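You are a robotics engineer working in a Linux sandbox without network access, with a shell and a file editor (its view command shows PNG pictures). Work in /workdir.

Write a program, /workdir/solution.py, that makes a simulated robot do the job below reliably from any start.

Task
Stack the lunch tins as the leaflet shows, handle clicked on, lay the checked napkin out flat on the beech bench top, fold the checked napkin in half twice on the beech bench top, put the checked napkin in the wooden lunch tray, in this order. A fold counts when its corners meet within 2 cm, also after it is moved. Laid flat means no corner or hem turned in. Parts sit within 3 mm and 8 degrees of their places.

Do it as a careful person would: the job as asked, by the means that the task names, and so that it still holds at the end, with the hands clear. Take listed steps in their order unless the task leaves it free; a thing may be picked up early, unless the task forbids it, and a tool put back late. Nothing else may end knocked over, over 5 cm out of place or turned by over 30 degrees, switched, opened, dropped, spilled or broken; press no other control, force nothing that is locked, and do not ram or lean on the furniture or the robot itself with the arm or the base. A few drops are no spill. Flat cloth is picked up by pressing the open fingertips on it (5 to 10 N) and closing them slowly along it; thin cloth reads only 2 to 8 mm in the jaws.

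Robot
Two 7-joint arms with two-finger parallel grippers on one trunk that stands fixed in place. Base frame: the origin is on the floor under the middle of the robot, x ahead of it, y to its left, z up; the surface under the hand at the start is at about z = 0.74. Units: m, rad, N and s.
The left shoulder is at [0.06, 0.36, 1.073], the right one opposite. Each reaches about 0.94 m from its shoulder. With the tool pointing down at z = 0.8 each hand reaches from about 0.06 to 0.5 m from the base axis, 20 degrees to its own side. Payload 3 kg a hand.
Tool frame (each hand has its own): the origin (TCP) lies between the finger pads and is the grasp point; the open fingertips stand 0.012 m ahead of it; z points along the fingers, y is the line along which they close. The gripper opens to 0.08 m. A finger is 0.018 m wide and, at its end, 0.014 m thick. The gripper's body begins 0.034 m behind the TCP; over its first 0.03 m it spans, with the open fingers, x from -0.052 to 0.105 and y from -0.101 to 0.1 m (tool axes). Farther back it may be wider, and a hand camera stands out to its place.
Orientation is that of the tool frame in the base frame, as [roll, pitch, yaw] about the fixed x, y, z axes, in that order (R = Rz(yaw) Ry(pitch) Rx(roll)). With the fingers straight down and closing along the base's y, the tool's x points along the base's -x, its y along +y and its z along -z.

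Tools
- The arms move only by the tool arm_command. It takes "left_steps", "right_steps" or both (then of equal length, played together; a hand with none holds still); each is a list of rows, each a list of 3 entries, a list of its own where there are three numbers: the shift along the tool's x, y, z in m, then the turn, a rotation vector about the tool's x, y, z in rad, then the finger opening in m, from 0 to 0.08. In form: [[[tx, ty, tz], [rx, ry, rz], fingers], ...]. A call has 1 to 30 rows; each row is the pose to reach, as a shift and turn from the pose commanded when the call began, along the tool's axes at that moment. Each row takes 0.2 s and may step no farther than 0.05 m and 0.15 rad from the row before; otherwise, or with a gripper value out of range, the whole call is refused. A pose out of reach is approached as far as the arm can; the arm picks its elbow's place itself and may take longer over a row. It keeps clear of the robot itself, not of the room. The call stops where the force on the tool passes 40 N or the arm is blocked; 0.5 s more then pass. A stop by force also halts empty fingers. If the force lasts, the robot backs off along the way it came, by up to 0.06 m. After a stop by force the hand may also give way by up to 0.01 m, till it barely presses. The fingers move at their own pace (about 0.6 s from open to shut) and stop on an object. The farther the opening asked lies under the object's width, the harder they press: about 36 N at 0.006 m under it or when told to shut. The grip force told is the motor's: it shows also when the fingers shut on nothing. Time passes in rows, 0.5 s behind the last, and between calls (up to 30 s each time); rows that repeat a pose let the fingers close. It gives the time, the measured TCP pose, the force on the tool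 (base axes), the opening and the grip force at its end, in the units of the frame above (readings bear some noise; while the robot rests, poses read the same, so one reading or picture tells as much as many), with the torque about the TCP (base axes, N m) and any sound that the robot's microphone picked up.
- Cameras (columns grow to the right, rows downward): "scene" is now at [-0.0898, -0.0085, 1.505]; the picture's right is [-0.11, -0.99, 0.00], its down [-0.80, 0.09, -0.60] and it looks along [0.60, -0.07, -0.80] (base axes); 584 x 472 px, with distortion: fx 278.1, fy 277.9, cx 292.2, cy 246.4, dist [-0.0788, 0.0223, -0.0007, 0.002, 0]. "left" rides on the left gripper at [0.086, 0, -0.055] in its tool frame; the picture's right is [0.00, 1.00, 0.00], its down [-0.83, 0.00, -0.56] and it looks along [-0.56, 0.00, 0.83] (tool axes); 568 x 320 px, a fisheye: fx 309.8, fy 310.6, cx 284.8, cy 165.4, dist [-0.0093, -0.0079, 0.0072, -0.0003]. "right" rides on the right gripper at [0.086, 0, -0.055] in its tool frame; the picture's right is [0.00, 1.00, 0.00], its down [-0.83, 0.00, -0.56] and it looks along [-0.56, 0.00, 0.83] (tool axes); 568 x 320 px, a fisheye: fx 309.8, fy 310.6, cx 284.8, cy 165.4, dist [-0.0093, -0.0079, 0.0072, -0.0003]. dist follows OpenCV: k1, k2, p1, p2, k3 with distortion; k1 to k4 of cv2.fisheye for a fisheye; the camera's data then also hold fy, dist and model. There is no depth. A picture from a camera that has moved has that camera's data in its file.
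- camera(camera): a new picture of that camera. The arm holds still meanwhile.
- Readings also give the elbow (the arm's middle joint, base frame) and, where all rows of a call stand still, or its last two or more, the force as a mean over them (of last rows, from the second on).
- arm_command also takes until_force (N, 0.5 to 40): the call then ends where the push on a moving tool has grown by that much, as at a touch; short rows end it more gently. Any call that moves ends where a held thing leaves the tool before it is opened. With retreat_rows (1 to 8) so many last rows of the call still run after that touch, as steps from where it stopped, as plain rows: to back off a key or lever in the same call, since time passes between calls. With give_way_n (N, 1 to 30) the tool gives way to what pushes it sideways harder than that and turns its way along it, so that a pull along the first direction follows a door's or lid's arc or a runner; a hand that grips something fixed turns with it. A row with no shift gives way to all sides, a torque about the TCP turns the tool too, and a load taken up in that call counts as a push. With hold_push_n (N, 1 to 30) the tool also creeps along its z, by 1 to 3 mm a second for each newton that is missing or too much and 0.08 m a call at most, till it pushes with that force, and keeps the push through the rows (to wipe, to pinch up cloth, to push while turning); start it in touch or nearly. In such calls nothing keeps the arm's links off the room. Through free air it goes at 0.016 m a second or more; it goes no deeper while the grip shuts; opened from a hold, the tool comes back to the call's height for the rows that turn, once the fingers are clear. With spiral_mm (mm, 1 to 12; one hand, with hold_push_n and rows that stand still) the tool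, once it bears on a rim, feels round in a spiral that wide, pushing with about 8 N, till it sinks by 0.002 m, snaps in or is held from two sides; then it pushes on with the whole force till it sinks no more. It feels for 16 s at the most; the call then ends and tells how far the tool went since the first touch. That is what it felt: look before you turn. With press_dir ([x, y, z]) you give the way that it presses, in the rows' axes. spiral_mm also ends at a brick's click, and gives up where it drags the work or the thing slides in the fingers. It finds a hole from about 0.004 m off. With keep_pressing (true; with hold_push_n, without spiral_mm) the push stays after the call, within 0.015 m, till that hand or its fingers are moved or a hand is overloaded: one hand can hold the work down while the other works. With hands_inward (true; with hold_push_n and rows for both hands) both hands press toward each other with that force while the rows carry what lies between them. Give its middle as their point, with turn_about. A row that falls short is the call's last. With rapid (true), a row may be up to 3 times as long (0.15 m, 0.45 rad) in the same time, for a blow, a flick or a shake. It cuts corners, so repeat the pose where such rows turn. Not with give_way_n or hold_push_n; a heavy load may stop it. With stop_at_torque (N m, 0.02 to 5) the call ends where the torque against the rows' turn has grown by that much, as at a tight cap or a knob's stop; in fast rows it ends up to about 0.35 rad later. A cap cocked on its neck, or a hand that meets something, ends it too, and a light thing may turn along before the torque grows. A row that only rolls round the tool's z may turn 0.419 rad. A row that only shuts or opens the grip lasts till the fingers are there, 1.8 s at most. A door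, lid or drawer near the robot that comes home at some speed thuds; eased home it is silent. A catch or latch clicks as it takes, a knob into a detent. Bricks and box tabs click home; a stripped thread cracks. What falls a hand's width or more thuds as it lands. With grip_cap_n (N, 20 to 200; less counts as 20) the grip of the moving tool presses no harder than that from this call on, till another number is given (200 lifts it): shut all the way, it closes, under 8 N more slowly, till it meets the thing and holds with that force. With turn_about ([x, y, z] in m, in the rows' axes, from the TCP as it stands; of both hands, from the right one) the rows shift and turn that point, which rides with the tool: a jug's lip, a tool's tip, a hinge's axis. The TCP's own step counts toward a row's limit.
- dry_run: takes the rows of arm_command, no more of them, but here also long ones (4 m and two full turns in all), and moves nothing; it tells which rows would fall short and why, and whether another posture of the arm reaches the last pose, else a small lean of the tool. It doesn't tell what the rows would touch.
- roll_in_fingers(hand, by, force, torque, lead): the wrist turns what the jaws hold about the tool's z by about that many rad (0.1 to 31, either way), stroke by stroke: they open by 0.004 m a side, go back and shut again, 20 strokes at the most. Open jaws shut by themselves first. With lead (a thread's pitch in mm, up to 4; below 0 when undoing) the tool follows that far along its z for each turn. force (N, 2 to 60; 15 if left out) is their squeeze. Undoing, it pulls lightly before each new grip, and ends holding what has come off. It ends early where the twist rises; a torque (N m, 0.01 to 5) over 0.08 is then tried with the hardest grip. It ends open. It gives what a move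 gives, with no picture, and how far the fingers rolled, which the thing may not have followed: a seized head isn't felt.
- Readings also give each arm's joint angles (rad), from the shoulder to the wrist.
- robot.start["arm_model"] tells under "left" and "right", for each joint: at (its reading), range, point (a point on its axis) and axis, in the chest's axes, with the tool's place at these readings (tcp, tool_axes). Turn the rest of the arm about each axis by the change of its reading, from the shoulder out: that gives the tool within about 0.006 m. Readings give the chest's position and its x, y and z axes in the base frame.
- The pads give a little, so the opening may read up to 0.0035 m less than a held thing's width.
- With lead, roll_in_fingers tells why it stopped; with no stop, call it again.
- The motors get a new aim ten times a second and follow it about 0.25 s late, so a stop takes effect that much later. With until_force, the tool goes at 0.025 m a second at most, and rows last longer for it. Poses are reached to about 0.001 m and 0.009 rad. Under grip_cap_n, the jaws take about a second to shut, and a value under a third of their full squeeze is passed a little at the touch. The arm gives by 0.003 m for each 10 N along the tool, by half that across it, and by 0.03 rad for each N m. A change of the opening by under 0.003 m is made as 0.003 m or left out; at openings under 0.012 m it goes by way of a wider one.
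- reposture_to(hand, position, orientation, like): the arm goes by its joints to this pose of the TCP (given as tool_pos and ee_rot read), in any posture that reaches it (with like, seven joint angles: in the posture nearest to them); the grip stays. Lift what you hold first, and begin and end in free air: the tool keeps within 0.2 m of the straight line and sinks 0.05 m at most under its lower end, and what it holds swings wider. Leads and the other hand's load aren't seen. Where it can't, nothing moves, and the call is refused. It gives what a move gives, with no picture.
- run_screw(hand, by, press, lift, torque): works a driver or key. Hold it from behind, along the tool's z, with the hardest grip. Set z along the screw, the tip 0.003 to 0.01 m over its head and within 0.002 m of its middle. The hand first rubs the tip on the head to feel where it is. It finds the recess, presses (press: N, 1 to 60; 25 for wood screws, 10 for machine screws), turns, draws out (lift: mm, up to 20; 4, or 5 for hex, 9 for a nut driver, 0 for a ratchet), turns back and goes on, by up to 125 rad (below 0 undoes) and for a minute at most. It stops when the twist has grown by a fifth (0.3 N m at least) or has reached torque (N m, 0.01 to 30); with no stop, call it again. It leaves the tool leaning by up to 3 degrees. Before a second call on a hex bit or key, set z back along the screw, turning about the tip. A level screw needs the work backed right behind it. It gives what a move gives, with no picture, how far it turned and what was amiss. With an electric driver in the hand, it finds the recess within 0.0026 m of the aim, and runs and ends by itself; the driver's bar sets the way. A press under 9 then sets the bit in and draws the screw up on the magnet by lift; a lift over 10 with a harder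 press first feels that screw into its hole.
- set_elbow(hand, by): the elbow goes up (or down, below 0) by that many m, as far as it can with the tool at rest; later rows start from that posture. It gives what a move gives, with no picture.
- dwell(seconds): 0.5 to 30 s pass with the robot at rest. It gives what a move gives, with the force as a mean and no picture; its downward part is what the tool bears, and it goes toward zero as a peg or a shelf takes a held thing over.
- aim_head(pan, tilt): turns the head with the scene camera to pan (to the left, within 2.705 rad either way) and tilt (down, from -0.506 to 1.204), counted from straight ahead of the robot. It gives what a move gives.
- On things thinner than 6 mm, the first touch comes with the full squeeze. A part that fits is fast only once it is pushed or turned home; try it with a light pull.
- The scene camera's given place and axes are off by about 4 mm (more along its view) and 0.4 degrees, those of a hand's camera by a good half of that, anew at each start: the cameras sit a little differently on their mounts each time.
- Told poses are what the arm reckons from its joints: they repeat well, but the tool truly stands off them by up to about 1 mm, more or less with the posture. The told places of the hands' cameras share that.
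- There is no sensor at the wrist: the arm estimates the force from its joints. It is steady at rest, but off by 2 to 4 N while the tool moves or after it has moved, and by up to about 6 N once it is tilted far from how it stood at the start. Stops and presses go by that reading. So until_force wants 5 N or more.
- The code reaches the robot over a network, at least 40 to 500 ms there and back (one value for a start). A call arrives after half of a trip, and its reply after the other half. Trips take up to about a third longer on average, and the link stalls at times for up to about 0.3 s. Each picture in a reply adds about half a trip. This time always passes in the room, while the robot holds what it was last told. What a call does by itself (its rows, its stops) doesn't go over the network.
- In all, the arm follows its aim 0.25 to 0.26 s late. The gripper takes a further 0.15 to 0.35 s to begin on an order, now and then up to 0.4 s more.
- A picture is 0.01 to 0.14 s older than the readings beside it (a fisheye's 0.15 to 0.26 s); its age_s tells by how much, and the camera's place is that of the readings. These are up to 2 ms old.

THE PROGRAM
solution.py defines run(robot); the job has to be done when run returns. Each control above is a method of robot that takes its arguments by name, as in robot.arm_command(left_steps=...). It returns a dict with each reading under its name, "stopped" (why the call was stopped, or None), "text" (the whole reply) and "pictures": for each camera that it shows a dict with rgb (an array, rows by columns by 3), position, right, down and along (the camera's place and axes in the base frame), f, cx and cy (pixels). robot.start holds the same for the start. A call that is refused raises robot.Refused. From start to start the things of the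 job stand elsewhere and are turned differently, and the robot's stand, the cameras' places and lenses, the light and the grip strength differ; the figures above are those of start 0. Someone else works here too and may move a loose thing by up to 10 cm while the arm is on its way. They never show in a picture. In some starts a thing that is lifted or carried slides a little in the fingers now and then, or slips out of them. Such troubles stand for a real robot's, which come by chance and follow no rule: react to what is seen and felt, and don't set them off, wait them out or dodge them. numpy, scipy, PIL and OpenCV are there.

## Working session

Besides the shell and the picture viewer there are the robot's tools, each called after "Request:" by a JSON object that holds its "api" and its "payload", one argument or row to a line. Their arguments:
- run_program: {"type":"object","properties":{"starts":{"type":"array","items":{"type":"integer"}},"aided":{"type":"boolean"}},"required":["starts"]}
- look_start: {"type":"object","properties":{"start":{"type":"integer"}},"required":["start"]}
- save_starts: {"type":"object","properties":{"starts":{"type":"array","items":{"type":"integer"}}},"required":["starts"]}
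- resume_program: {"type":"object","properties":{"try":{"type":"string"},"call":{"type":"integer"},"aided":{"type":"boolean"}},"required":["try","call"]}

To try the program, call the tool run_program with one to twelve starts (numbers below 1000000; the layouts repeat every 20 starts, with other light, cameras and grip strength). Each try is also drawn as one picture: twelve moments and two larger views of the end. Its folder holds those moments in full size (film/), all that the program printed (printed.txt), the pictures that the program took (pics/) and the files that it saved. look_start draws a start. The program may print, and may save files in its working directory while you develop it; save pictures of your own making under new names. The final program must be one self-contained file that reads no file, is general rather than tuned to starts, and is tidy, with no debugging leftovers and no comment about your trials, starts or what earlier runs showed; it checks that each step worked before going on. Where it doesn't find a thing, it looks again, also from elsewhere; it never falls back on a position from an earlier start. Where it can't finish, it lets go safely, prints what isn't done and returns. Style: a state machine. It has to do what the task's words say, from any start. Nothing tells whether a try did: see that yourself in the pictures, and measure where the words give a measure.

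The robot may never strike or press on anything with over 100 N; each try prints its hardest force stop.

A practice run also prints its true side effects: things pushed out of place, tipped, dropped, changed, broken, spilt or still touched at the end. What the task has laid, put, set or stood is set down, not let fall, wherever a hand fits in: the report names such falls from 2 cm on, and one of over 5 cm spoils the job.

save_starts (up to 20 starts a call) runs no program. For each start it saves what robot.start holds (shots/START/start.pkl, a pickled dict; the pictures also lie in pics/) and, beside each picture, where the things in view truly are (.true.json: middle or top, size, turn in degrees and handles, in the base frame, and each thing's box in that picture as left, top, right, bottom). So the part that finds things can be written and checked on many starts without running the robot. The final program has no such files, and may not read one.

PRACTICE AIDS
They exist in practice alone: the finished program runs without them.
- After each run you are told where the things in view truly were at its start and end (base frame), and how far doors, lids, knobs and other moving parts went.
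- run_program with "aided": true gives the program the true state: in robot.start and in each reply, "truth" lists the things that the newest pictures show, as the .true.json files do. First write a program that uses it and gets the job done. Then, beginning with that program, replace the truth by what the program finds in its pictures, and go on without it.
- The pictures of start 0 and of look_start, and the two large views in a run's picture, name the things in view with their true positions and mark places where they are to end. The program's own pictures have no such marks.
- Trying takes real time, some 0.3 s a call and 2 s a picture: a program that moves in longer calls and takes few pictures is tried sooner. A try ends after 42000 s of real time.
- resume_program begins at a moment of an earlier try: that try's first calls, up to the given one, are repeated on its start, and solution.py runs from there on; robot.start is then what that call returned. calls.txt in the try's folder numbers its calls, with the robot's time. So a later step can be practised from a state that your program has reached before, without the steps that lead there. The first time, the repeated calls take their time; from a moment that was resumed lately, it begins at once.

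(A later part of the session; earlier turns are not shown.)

```bash
cd /workdir/dev; sed -n 292,372p p7_napkin.py; cat p9_job.py
```

```text
        if not all(self.holds(hand) for hand in HANDS):
            raise Trouble("the napkin slipped")

    def lay(self, lay, hands=HANDS):
        """Let the cloth hang, draw it down onto its place, and open the hands."""
        self.hoist(lay)
        self.draw(lay.stations()[1:], ease=3)
        self.release(hands, lay.way)
        self.last_seen = lay.middle

    def spread(self, side, span, twist=0.0, sag=0.0):
        """Lay the napkin out from the two neighbouring corners in the hands."""
        angle = np.pi / 2 + np.clip(-0.1 - self.site[1], 0, 0.2)
        wish = Lay(self.site, angle, side, span, 0.325, extra=0.08, drop=0.014, twists=(0, twist), sag=sag)
        self.lay(self.plan_lay([wish], NAPKIN))

    # ------------------------------------------------------------ laying it flat

    def suits(self, hand, grip):
        return self.room.ease({hand: grip}) > -0.01 and self.room.clearance(grip) > 0.002 and grip.point[0] > self.room.near + 0.03

    def take_first_corner(self, corners):
        """The right hand takes one of these corners, or else any part; gives how its yaw differs from the corner's middle line."""
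        corners = [k for k in corners if self.suits("right", self.corner_grip("right", k, 0.02, 0.05))]
        folded, self.open_corner = self.open_corner is not None, None
        for corner, upper in product(corners[:2], (folded, True)):
            self.arms.travel({"right": self.corner_grip("right", corner, 0.0, OPEN).shifted(z=0.15)}, self.room)
            corner, close = self.close_look("right", corner)
            grips = [(*self.tip_grip("right", corner, side, upper), side * np.pi / 4)
                     for side in close.sides(corner) if corner.grade > 0.3]
            grips.append((self.corner_grip("right", corner, 0.03, 0.055).pitched(CLOSE_PITCH * upper), None, 0.0))
            grip, inward, twist = next((entry for entry in grips if self.suits("right", entry[0])), (None,) * 3)
            if grip and self.take_one_layer("right", grip, inward):
                return twist
        for yaw in (0.0, 0.8, 1.6):
            grip = Pose(vec(self.look().middle, BENCH_Z + FINGERTIP), yaw, 0.05).pitched(CLOSE_PITCH)
            if self.suits("right", grip) and self.take_one_layer("right", grip, None):
                return 0.0
        raise Trouble("the napkin was not caught")

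    def trail(self, twist, *steps):
        """The right hand carries the hanging napkin through places along and above the trail."""
        path = [Pose(vec(self.trail_start + self.trail_way * along, BENCH_Z + up), bearing(-self.trail_way) + twist, 0.0)
                for along, up in steps]
        self.arms.go("right", *(pose.within_reach("right") for pose in path), leeway=0.05)
        if not self.holds("right"):
            raise Trouble("the napkin slipped")

    def draw_out(self, twist):
        """Let the napkin hang from the right hand and draw it along the bench, so that its far corner comes last."""
        self.arms.go("right", self.arms.pose["right"].shifted(z=0.12), leeway=0.05)
        self.trail(twist, (0.08, 0.45), (0.0, 0.51), (0.07, 0.41), (0.25, 0.35), (0.46, 0.17), (0.53, 0.13))

    def leave_on_trail(self, twist):
        """Set the drawn-out napkin down; gives the corners at its trailing end."""
        self.arms.travel({"left": self.rest}, self.room, leeway=0.2)
        self.trail(twist, (0.42, 0.05))
        self.release(["right"])
        cloth = self.look(self.trail_start + self.trail_way * 0.25, 0.5)
        end = (cloth.outline @ self.trail_way).min()
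        return sorted((k for k in cloth.corners if k.tip @ self.trail_way < end + 0.04), key=lambda k: -k.grade)

    def take_far_end(self, least):
        """The left hand takes the trailing corner if that is far enough from the right one; gives its twist, or None."""
        way, held = self.trail_way, self.arms.pose["right"]
        near = self.trail_start + way * 0.14
        view = viewpoint(vec(near, BENCH_Z), 0.34, bearing(way), 0.45).within_reach("left")
        for attempt in range(3):
            self.arms.travel({"left": view}, self.room, leeway=0.1)
            cloth = self.glance("left", near, 0.24)
            if not len(cloth.outline):
                break
            tip = cloth.outline[np.argmin(cloth.outline @ way)]
            ends = [k for k in cloth.corners if (k.tip - tip) @ way < 0.025 and k.inward @ way > 0.5]
            end = max(ends, key=lambda k: k.grade, default=Corner(tip, way, np.pi / 2, 0))
            scoop = self.corner_grip("left", end, 0.03 + 0.003 * attempt, 0.065)
            grips = [(*self.tip_grip("left", end, side), side * np.pi / 4)
                     for side in cloth.sides(end) if end.grade > 0.5 and not attempt] + [(scoop, None, 0.0)]
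            (grip, inward, twist), ease = best(grips, lambda entry: self.room.ease({"left": entry[0], "right": held}), 0)
            log('  span', dist(scoop.point, held.point), end.grade, twist)
            if dist(scoop.point, held.point) < least or ease < -0.01:


# ---------------------------------------------------------------- the job

class Job:
    """The state machine: each state is a method that does one step, checks it, and names the next state."""

    TRIES = {"look_round": 4, "stack_tins": 24, "flatten": 12}
    CLOTH_STEPS = "flatten", "fold_once", "fold_twice", "fill_tray", "check"
    TASKS = ("the tins are not stacked with the handle clicked on", "the napkin is not laid out flat",
             "the napkin is not folded twice", "the napkin is not in the tray", "the tray is not back in its place")

    def __init__(self, robot):
        self.robot, self.arms = robot, Arms(robot)
        self.room = self.tins = self.tray = self.napkin = self.cloth = None
        self.visits = {}
        self.done = 0

    def look_round(self):
        self.robot.aim_head(pan=(0.0, -0.15, 0.15, 0.0)[self.visits["look_round"] - 1], tilt=0.9)
        step_aside(self.arms)
        self.room = find_room(self.arms.look("scene"))
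        if not self.room:
            return "look_round"
        self.tins, self.tray = Tins(self.arms, self.room), Tray(self.arms, self.room)
        return "stack_tins"

    def stack_tins(self):
        self.tins.survey()
        if PARTS[self.tins.top] is not GRIP:
            self.tins.add()
            return "stack_tins"
        self.done = 1
        self.napkin = Napkin(self.arms, self.room)
        return "park_tray"

    def park_tray(self):
        self.arms.travel({"left": self.napkin.rest}, self.room, leeway=0.2)
        self.tray.locate()
        if self.tray.home is None or not self.tray.stands_at(self.tray.parking):
            self.tray.slide(self.tray.parking)
        return "flatten"

    def flatten(self):
        self.done = 1
        self.cloth = self.napkin.flatten()
        self.done = 2
        return "fold_once"

    def fold_once(self):
        self.cloth = self.napkin.fold_once(self.cloth)
        return "fold_twice"

    def fold_twice(self):
        self.napkin.fold_twice(self.cloth)
        self.done = 3
        return "fetch_tray"

    def fetch_tray(self):
        self.tray.slide(self.napkin.berth)
        return "fill_tray"

    def fill_tray(self):
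        self.napkin.put_in_tray()
        self.done = 4
        return "return_tray"

    def return_tray(self):
        self.tray.slide(self.tray.home)
        self.tray.locate()
        return "check" if self.tray.stands_at(self.tray.home) else "return_tray"

    def check(self):
        self.napkin.check_in_tray()
        self.done = 5
        return "finish"

    def recover(self, state):
        """Free the hands after a step that did not work."""
        if state == "stack_tins" and self.tins.carrying:
            self.tins.set_down()
        if state in self.CLOTH_STEPS:
            self.napkin.let_go()

    def finish(self):
        if self.tray and self.tray.home and not self.tray.stands_at(self.tray.home):
            step_aside(self.arms)
            self.tray.slide(self.tray.home)
        step_aside(self.arms)

    def attempt(self, action, *arguments):
        """Do something again till nothing stops it, three times at the most."""
        for _ in range(3):
            with suppress(Trouble, self.robot.Refused):
                return action(*arguments)

    def run(self):
        state = "look_round"
        while state != "finish":
            self.visits[state] = self.visits.get(state, 0) + 1
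            if self.visits[state] > self.TRIES.get(state, 14):
                break
            try:
                log('##', state, self.arms.reading["t"])
                state = getattr(self, state)()
            except (Trouble, self.robot.Refused) as trouble:
                print(f"{state}: {str(trouble)[:70]}")
                log('TROUBLE', str(trouble)[:100], [l[:150] for l in self.arms.reading['text'].split('\n') if 'reach' in l])
                self.attempt(self.recover, state)
                if state in self.CLOTH_STEPS:
                    state = "park_tray"
        self.attempt(self.finish)
        print("done" if self.done == len(self.TASKS) else "not done: " + "; ".join(self.TASKS[self.done:]))


def run(robot):
    Job(robot).run()
```

```bash
cd /workdir/dev; cat p1_core.py p2_arms.py
```

```text
"""Stack the lunch tins, then flatten the napkin, fold it twice and put it in the tray."""
from contextlib import suppress
from dataclasses import dataclass, replace
from itertools import combinations, product

import cv2
import numpy as np
from scipy import ndimage, optimize
from scipy.spatial.transform import Rotation

HANDS = ("left", "right")
SIDE = {"left": 1.0, "right": -1.0}
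SHOULDER = {hand: np.array([0.06, 0.36 * SIDE[hand], 1.073]) for hand in HANDS}
BENCH_Z = 0.74
FINGERTIP = 0.0125
OPEN = 0.08
CAMERA_AT = np.array([0.086, 0.0, -0.055])
CAMERA_ALONG = np.array([-0.56, 0.0, 0.83]) / np.hypot(0.56, 0.83)
PAD_OUTLINE = np.array([[37.6, -13], [47.4, -13], [54.1, -1], [48, 9.7], [40.3, 9.4], [35.5, -5.5]]) / 1000
UP = np.array([0.0, 0.0, 1.0])


class Trouble(Exception):
    """A step did not work."""


# ---------------------------------------------------------------- geometry

def vec(*parts):
    return np.hstack(parts).astype(float)


def unit(v):
    return np.asarray(v, float) / (np.linalg.norm(v) + 1e-12)


def dist(a, b):
    return float(np.linalg.norm(np.subtract(a, b)))


def heading(angle):
    return np.array([np.cos(angle), np.sin(angle)])


def bearing(v):
    return float(np.arctan2(v[1], v[0]))


def across(v):
    return np.array([-v[1], v[0]])


def nearest_angle(angle, wish, period=np.pi):
    """The angle plus whole periods that lies nearest to the wished one."""
    return wish + (angle - wish + period / 2) % period - period / 2


def turn(rotvec):
    return cv2.Rodrigues(np.asarray(rotvec, float))[0]


def fit_line(points):
    """A point on the best straight line through the points, and its direction."""
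    middle = points.mean(0)
    return middle, np.linalg.svd(points - middle, full_matrices=False)[2][0]


def crossing(first, second):
    normals = np.array([across(first[1]), across(second[1])])
    return np.linalg.lstsq(normals, [normals[0] @ first[0], normals[1] @ second[0]], rcond=None)[0]


def best(options, margin, enough=0.02):
    """The first option that has enough margin, else the one with most, and its margin."""
    rated = []
    for option in options:
        rated.append((option, margin(option)))
        if rated[-1][1] >= enough:
            break
    if not rated:
        raise Trouble("there is no way to do it")
    return max(rated, key=lambda entry: entry[1])


@dataclass(frozen=True)
class Pose:
    """A tool pose: fingers down with the camera facing yaw, then leaned by a level rotation vector."""
    point: np.ndarray
    yaw: float
    opening: float = OPEN
    lean: tuple = (0.0, 0.0)

    @property
    def axes(self):
        return turn(vec(self.lean, 0)) @ turn(UP * self.yaw) @ np.diag([-1.0, 1.0, -1.0])

    @property
    def flange(self):
        return self.point - 0.21 * self.axes[:, 2]

    @property
    def lowest(self):
        """The height of the fingertips' lowest corner."""
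        return self.point[2] - abs(self.axes[2]) @ (0.009, self.opening / 2 + 0.014, FINGERTIP)

    def but(self, **changes):
        return replace(self, **changes)

    def shifted(self, x=0.0, y=0.0, z=0.0):
        return self.but(point=self.point + (x, y, z))

    def at_height(self, z):
        return self.but(point=vec(self.point[:2], z))

    def pitched(self, angle):
        """Leaned about the line of the jaws; above 0 the fingertips swing the way the camera faces."""
        return self.but(lean=self.lean - angle * across(heading(self.yaw)))

    def toward(self, goal, share):
        return Pose(self.point + (goal.point - self.point) * share, self.yaw + (goal.yaw - self.yaw) * share,
                    goal.opening, self.lean + np.subtract(goal.lean, self.lean) * share)

    def reach(self, hand):
        """How far the arm, with its elbow up, stays from being too folded or too stretched."""
        fingers, flange = self.axes[:, 2], self.flange - SHOULDER[hand]
        along = flange @ fingers
        span = np.hypot(along, np.linalg.norm(flange - along * fingers) - 0.088)
        return min(span - 0.275, 0.71 - span)

    def within_reach(self, hand, most=0.7, hinge=None):
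        """Leaned no more than the arm needs: about a level hinge, or else toward or away from the shoulder."""
        if hinge is None:
            hinge = across(unit((self.point - SHOULDER[hand])[:2]))
        angles = sorted(np.arange(-most, most + 0.01, 0.05), key=abs)
        leaned = (self.but(lean=self.lean + hinge * angle) for angle in [0.0] + angles)
        return best(leaned, lambda pose: pose.reach(hand), 0.01)[0]


def pair(middle, angle, span, z, opening=0.0, pitch=0.0, twists=(0.0, 0.0)):
    """Poses of both hands on a line that runs from right to left at an angle, cameras outward but for the twists."""
    poses = {}
    for hand, yaw, twist in zip(HANDS, (angle - np.pi, angle), twists):
        pose = Pose(vec(middle + SIDE[hand] * heading(angle) * span / 2, z), yaw, opening).pitched(pitch)
        poses[hand] = pose.but(yaw=yaw + twist)
    return poses


def arm_gap(poses):
    """How far, seen from above, each wrist stays from the other forearm."""
    gaps = []
    for hand, other in (HANDS, HANDS[::-1]):
        arm, wrist = ((poses[h].flange - SHOULDER[other])[:2] for h in (other, hand))
        gaps.append(dist(wrist, unit(arm) * np.clip(wrist @ unit(arm), 0, np.linalg.norm(arm) - 0.088)))
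    return min(gaps) - 0.165


def viewpoint(target, distance, yaw, slant=0.0, opening=OPEN):
    """The pose from which the hand's camera looks at a point, slanted forward from straight down."""
    pose = Pose(np.zeros(3), yaw, opening).pitched(slant - np.arctan2(-CAMERA_ALONG[0], CAMERA_ALONG[2]))
    return pose.but(point=target - pose.axes @ (CAMERA_AT + CAMERA_ALONG * distance))


def easy_yaw(hand, yaw):
    """Of two opposite ways to hold the hand, the one that suits its wrist."""
    return nearest_angle(yaw, -SIDE[hand] * 0.8)


# ---------------------------------------------------------------- pictures

class View:
    """One picture with its camera model."""

    def __init__(self, picture):
        self.rgb = np.asarray(picture["rgb"])
        self.place = np.array(picture["position"], float)
        u, _, vt = np.linalg.svd(np.array([picture[k] for k in ("right", "down", "along")], float))
        self.axes = u @ vt
        self.focal = np.array([picture["f"], picture.get("fy", picture["f"])])
        self.centre = np.array([picture["cx"], picture["cy"]])
        self.lens = np.array(picture["dist"], float)
        self.fisheye = picture["model"] == "fisheye"
        self.clear = np.ones(self.rgb.shape[:2], np.float32)

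    def hide(self, points):
        """Leave out the part of the picture that a solid with these outer points covers."""
        cv2.fillConvexPoly(self.clear, cv2.convexHull(np.int32(self.project(points))), 0)

    def hide_fingers(self, point, axes, opening):
        for side in (-1, 1):
            outline = [[x, side * (opening / 2 + y), z] for x in (-0.013, 0.013)
                       for y, z in ((-0.002, 0.014), (0.017, 0.014), (0.05, -0.03), (0.0, -0.03))]
            self.hide(point + np.array(outline) @ axes.T)

    def mount_error(self, pose):
        """How far, in the tool's axes, a hand's camera is from its given place, judged by where the open pads show."""
        sides = list(zip(PAD_OUTLINE, np.roll(PAD_OUTLINE, -1, 0)))
        rim = np.vstack([np.linspace(a, b, 12)[1:-1] for a, b in sides])
        inward = np.repeat([across(unit(b - a)) for a, b in sides], 10, 0)
        planes = np.array([[(0, side, 0), np.cross(CAMERA_ALONG, (0, 1, 0))] for side in (-1, 1)])
        bright = np.log(cv2.GaussianBlur(self.rgb.max(-1).astype(np.float32), (0, 0), 1) + 8)

        def misfit(error):
            inner, outer = (self.sample(pose.point + ((rim + by * inward) @ planes - error) @ pose.axes.T, bright)
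                            for by in (0.0007, -0.0007))
            return np.tanh(inner - outer).mean()

        guess = min(np.array(list(product(range(-4, 5), repeat=3))) * 0.002, key=misfit)
        found = optimize.minimize(misfit, guess, method="Nelder-Mead",
                                  options={"initial_simplex": guess + 0.001 * np.eye(4, 3), "xatol": 2e-5})
        return found.x if found.fun < -0.6 else np.zeros(3)

    def project(self, points):
        """Pixels of points in the base frame."""
        q = (np.asarray(points, float) - self.place) @ self.axes.T
        k = self.lens
        if self.fisheye:
            r = np.hypot(q[..., 0], q[..., 1]) + 1e-12
            t = np.arctan2(r, q[..., 2])
            xy = q[..., :2] * (t * np.polyval([*k[::-1], 1], t * t) / r)[..., None]
        else:
            x, y = np.moveaxis(np.clip(q[..., :2] / np.maximum(q[..., 2:], 1e-3), -2, 2), -1, 0)
            r2 = x * x + y * y
            g = np.polyval([k[4], k[1], k[0], 1], r2)
            xy = np.stack([x * g + 2 * k[2] * x * y + k[3] * (r2 + 2 * x * x),
                           y * g + k[2] * (r2 + 2 * y * y) + 2 * k[3] * x * y], -1)
        return xy * self.focal + self.centre

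    def sample(self, points, image=None):
        """The picture's values at a two-dimensional array of points."""
        uv = self.project(points).astype(np.float32)
        return cv2.remap(self.rgb if image is None else image, uv[..., 0], uv[..., 1], cv2.INTER_LINEAR)


class Plan:
    """A picture redrawn as a map of one level plane; rows run along x, columns along y."""

    def __init__(self, view, middle, half, z, cell):
        steps = np.arange(-round(half / cell), round(half / cell) + 1) * cell
        self.origin, self.cell, self.z = np.asarray(middle[:2]) + steps[0], cell, z
        self.xy = np.stack(np.meshgrid(middle[0] + steps, middle[1] + steps, indexing="ij"), -1)
        points = np.dstack([self.xy, np.full(self.xy.shape[:2], z)])
        self.rgb = view.sample(points).astype(np.float32)
        self.seen = view.sample(points, view.clear) > 0.99

    def place(self, index):
        return self.origin + np.asarray(index, float) * self.cell

    def at(self, image, xy):
        """Values of a map-sized image at places."""
        index = np.moveaxis((np.asarray(xy) - self.origin) / self.cell, -1, 0)
        return ndimage.map_coordinates(image.astype(np.float32), index, order=1)

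    def grown(self, mask, by):
        """The mask grown by a distance, or shrunk where that is below 0."""
        if by < 0:
            return ~self.grown(~mask, -by)
        return cv2.distanceTransform((~mask).astype(np.uint8), cv2.DIST_L2, 5) * self.cell <= by

    def closed(self, mask, by):
        return self.grown(self.grown(mask, by), -by)

    def opened(self, mask, by):
        return self.grown(self.grown(mask, -by), by)


def chroma(rgb):
    """How much redder than green and how much greener than blue the colours are, as logarithms."""
    r, g, b = np.moveaxis(np.log(rgb + 6.0), -1, 0)
    return r - g, g - b


def largest_patch(mask, weight=None):
    labels, count = ndimage.label(mask)
    if not count:
        return mask
    sizes = ndimage.sum(mask if weight is None else weight, labels, range(1, count + 1))
    return labels == 1 + int(np.argmax(sizes))


# ---------------------------------------------------------------- the arms

GIVE = 0.0005


class Arms:
    """Moves the hands through poses and keeps track of what they were last told."""

    def __init__(self, robot):
        self.robot = robot
        self.reading = robot.start
        self.heard = ""
        self.pressed = set()
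        self.pose = {h: Pose(np.zeros(3), -SIDE[h] * 1.2, min(max(self.width(h), 0.0), OPEN)) for h in HANDS}
        self.pose = {h: self.measured(h) for h in HANDS}
        self.mount = {h: View(robot.start["pictures"][h]).mount_error(self.pose[h]) for h in HANDS}

    def width(self, hand):
        return self.reading[hand + "_gripper_width"]

    def force(self, hand):
        return np.array(self.reading[hand + "_wrist_force"])

    def measured(self, hand):
        axes = Rotation.from_euler("xyz", self.reading[hand + "_ee_rot"]).as_matrix()
        lean = unit(np.cross(-UP, axes[:, 2])) * np.arccos(np.clip(-axes[2, 2], -1, 1))
        yaw = nearest_angle(bearing(-(turn(-lean) @ axes)[:, 0]), self.pose[hand].yaw, 2 * np.pi)
        return Pose(np.array(self.reading[hand + "_tool_pos"], float), yaw, self.pose[hand].opening, lean[:2])

    def play(self, rows, **options):
        """Send poses of 0.2 s each; returns why the robot stopped early, or None."""
        for first in range(0, len(next(iter(rows.values()))), 30):
            steps = {}
            for hand, poses in rows.items():
                origin, back = self.pose[hand].point, self.pose[hand].axes.T
                steps[hand + "_steps"] = [
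                    [(back @ (p.point - origin)).tolist(), Rotation.from_matrix(back @ p.axes).as_rotvec().tolist(),
                     float(p.opening)] for p in poses[first:first + 30]]
            self.reading = self.robot.arm_command(**steps, **options)
            self.heard += self.reading["text"].partition("heard:")[2]
            stopped = self.reading["stopped"]
            for hand, poses in rows.items():
                self.keep_track(hand, poses[first:first + 30][-1], stopped, "hold_push_n" in options)
            if stopped:
                return stopped
        return None

    def keep_track(self, hand, goal, stopped, pressing):
        """A press leaves the commanded pose deeper than the hand; it is estimated, and measured once the hand is free."""
        risen = goal.point[2] - self.pose[hand].point[2]
        self.pose[hand] = goal
        measured, fingers = self.measured(hand), goal.axes[:, 2]
        if stopped:
            self.pose[hand] = measured
        elif pressing:
            depth = (measured.point - goal.point - GIVE * self.force(hand)) @ fingers
            self.pose[hand] = goal.shifted(*depth * fingers)
        elif hand in self.pressed and risen > 0.02:
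            self.pose[hand] = goal.but(point=measured.point)
            self.pressed.remove(hand)
        if pressing:
            self.pressed.add(hand)

    def rows(self, routes, speed):
        """Cut routes with equal numbers of waypoints into rows that the hands play together."""
        rows = {hand: [] for hand in routes}
        last = {hand: self.pose[hand] for hand in routes}
        for goals in zip(*routes.values()):
            goals = dict(zip(routes, goals))
            need = max(max(dist(last[h].point, g.point) / (0.2 * speed),
                           (abs(g.yaw - last[h].yaw) + dist(g.lean, last[h].lean)) / 0.14) for h, g in goals.items())
            count = max(int(np.ceil(need - 1e-6)), 1)
            for hand, goal in goals.items():
                rows[hand] += [last[hand].toward(goal, (k + 1) / count) for k in range(count)]
            last = goals
        return rows

    def follow(self, routes, speed=0.24, ease=0, leeway=0.02, **options):
        """Move hands along waypoints, the last stretch in at least ease rows; any stop on the way is trouble."""
        routes = {hand: list(route) for hand, route in routes.items()}
        for hand, route in routes.items():
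            before = ([self.pose[hand]] + route)[-2]
            route[-1:-1] = [before.toward(route[-1], k / ease) for k in range(1, ease)]
        for _ in range(2):
            stopped = self.play(self.rows(routes, speed), **options)
            if stopped:
                raise Trouble(stopped)
            short = {hand: dist(self.measured(hand).point, self.pose[hand].point) for hand in routes}
            self.pose.update({hand: self.measured(hand) for hand in routes if short[hand] > 0.02})
            if max(short.values()) <= leeway:
                return
            log('  short', short, [l[:150] for l in self.reading['text'].split('\n') if 'reach' in l or 'short' in l])
            if max(short.values()) > 0.08:
                break
            routes = {hand: route[-1:] for hand, route in routes.items()}
        raise Trouble("a hand fell short")

    def go(self, hand, *route, **options):
        self.follow({hand: route}, **options)

    def unwind(self, hand):
        """High in free air: undo the twist that builds up in the upper arm as the hand goes to and fro."""
        joints = self.reading[hand + "_joint angles"]
        if abs(joints[2]) > 0.55:
            pose = self.pose[hand]
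            with suppress(self.robot.Refused):
                self.reading = self.robot.reposture_to(
                    hand=hand, position=pose.point.tolist(), orientation=Rotation.from_matrix(pose.axes).as_euler("xyz").tolist(),
                    like=[0.0, 0.0, 0.0, joints[3], 0.0, joints[5], joints[6]])
                self.keep_track(hand, pose, self.reading["stopped"], False)
            log('  unwind', hand, np.round(joints, 1), np.round(self.reading[hand + "_joint angles"], 1), dist(pose.point, self.measured(hand).point), self.reading["t"])

    def look(self, camera):
        view = View(self.robot.camera(camera=camera)["pictures"][camera])
        if camera in HANDS:
            pose = self.measured(camera)
            view.place += pose.axes @ self.mount[camera]
            view.hide_fingers(pose.point, pose.axes, self.width(camera))
        return view

    def travel(self, goals, room, **options):
        """Up, across and down to poses, high enough to pass over whatever stands in the way."""
        if all(dist(self.pose[hand].point, goal.point) < 0.1 for hand, goal in goals.items()):
            return self.follow({hand: [goal] for hand, goal in goals.items()}, **options)
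        for height in (0.85, 0.98, 1.1):
            routes = {}
            for hand, goal in goals.items():
                ends = self.pose[hand], goal
                routes[hand] = [p.at_height(max(p.point[2], height)).within_reach(hand) for p in ends] + [goal]
            if all(room.clearance(a.toward(b, share)) > 0.025
                   for a, b, _ in routes.values() for share in np.linspace(0.1, 0.9, 9)):
                break
        self.follow(routes, **options)
```

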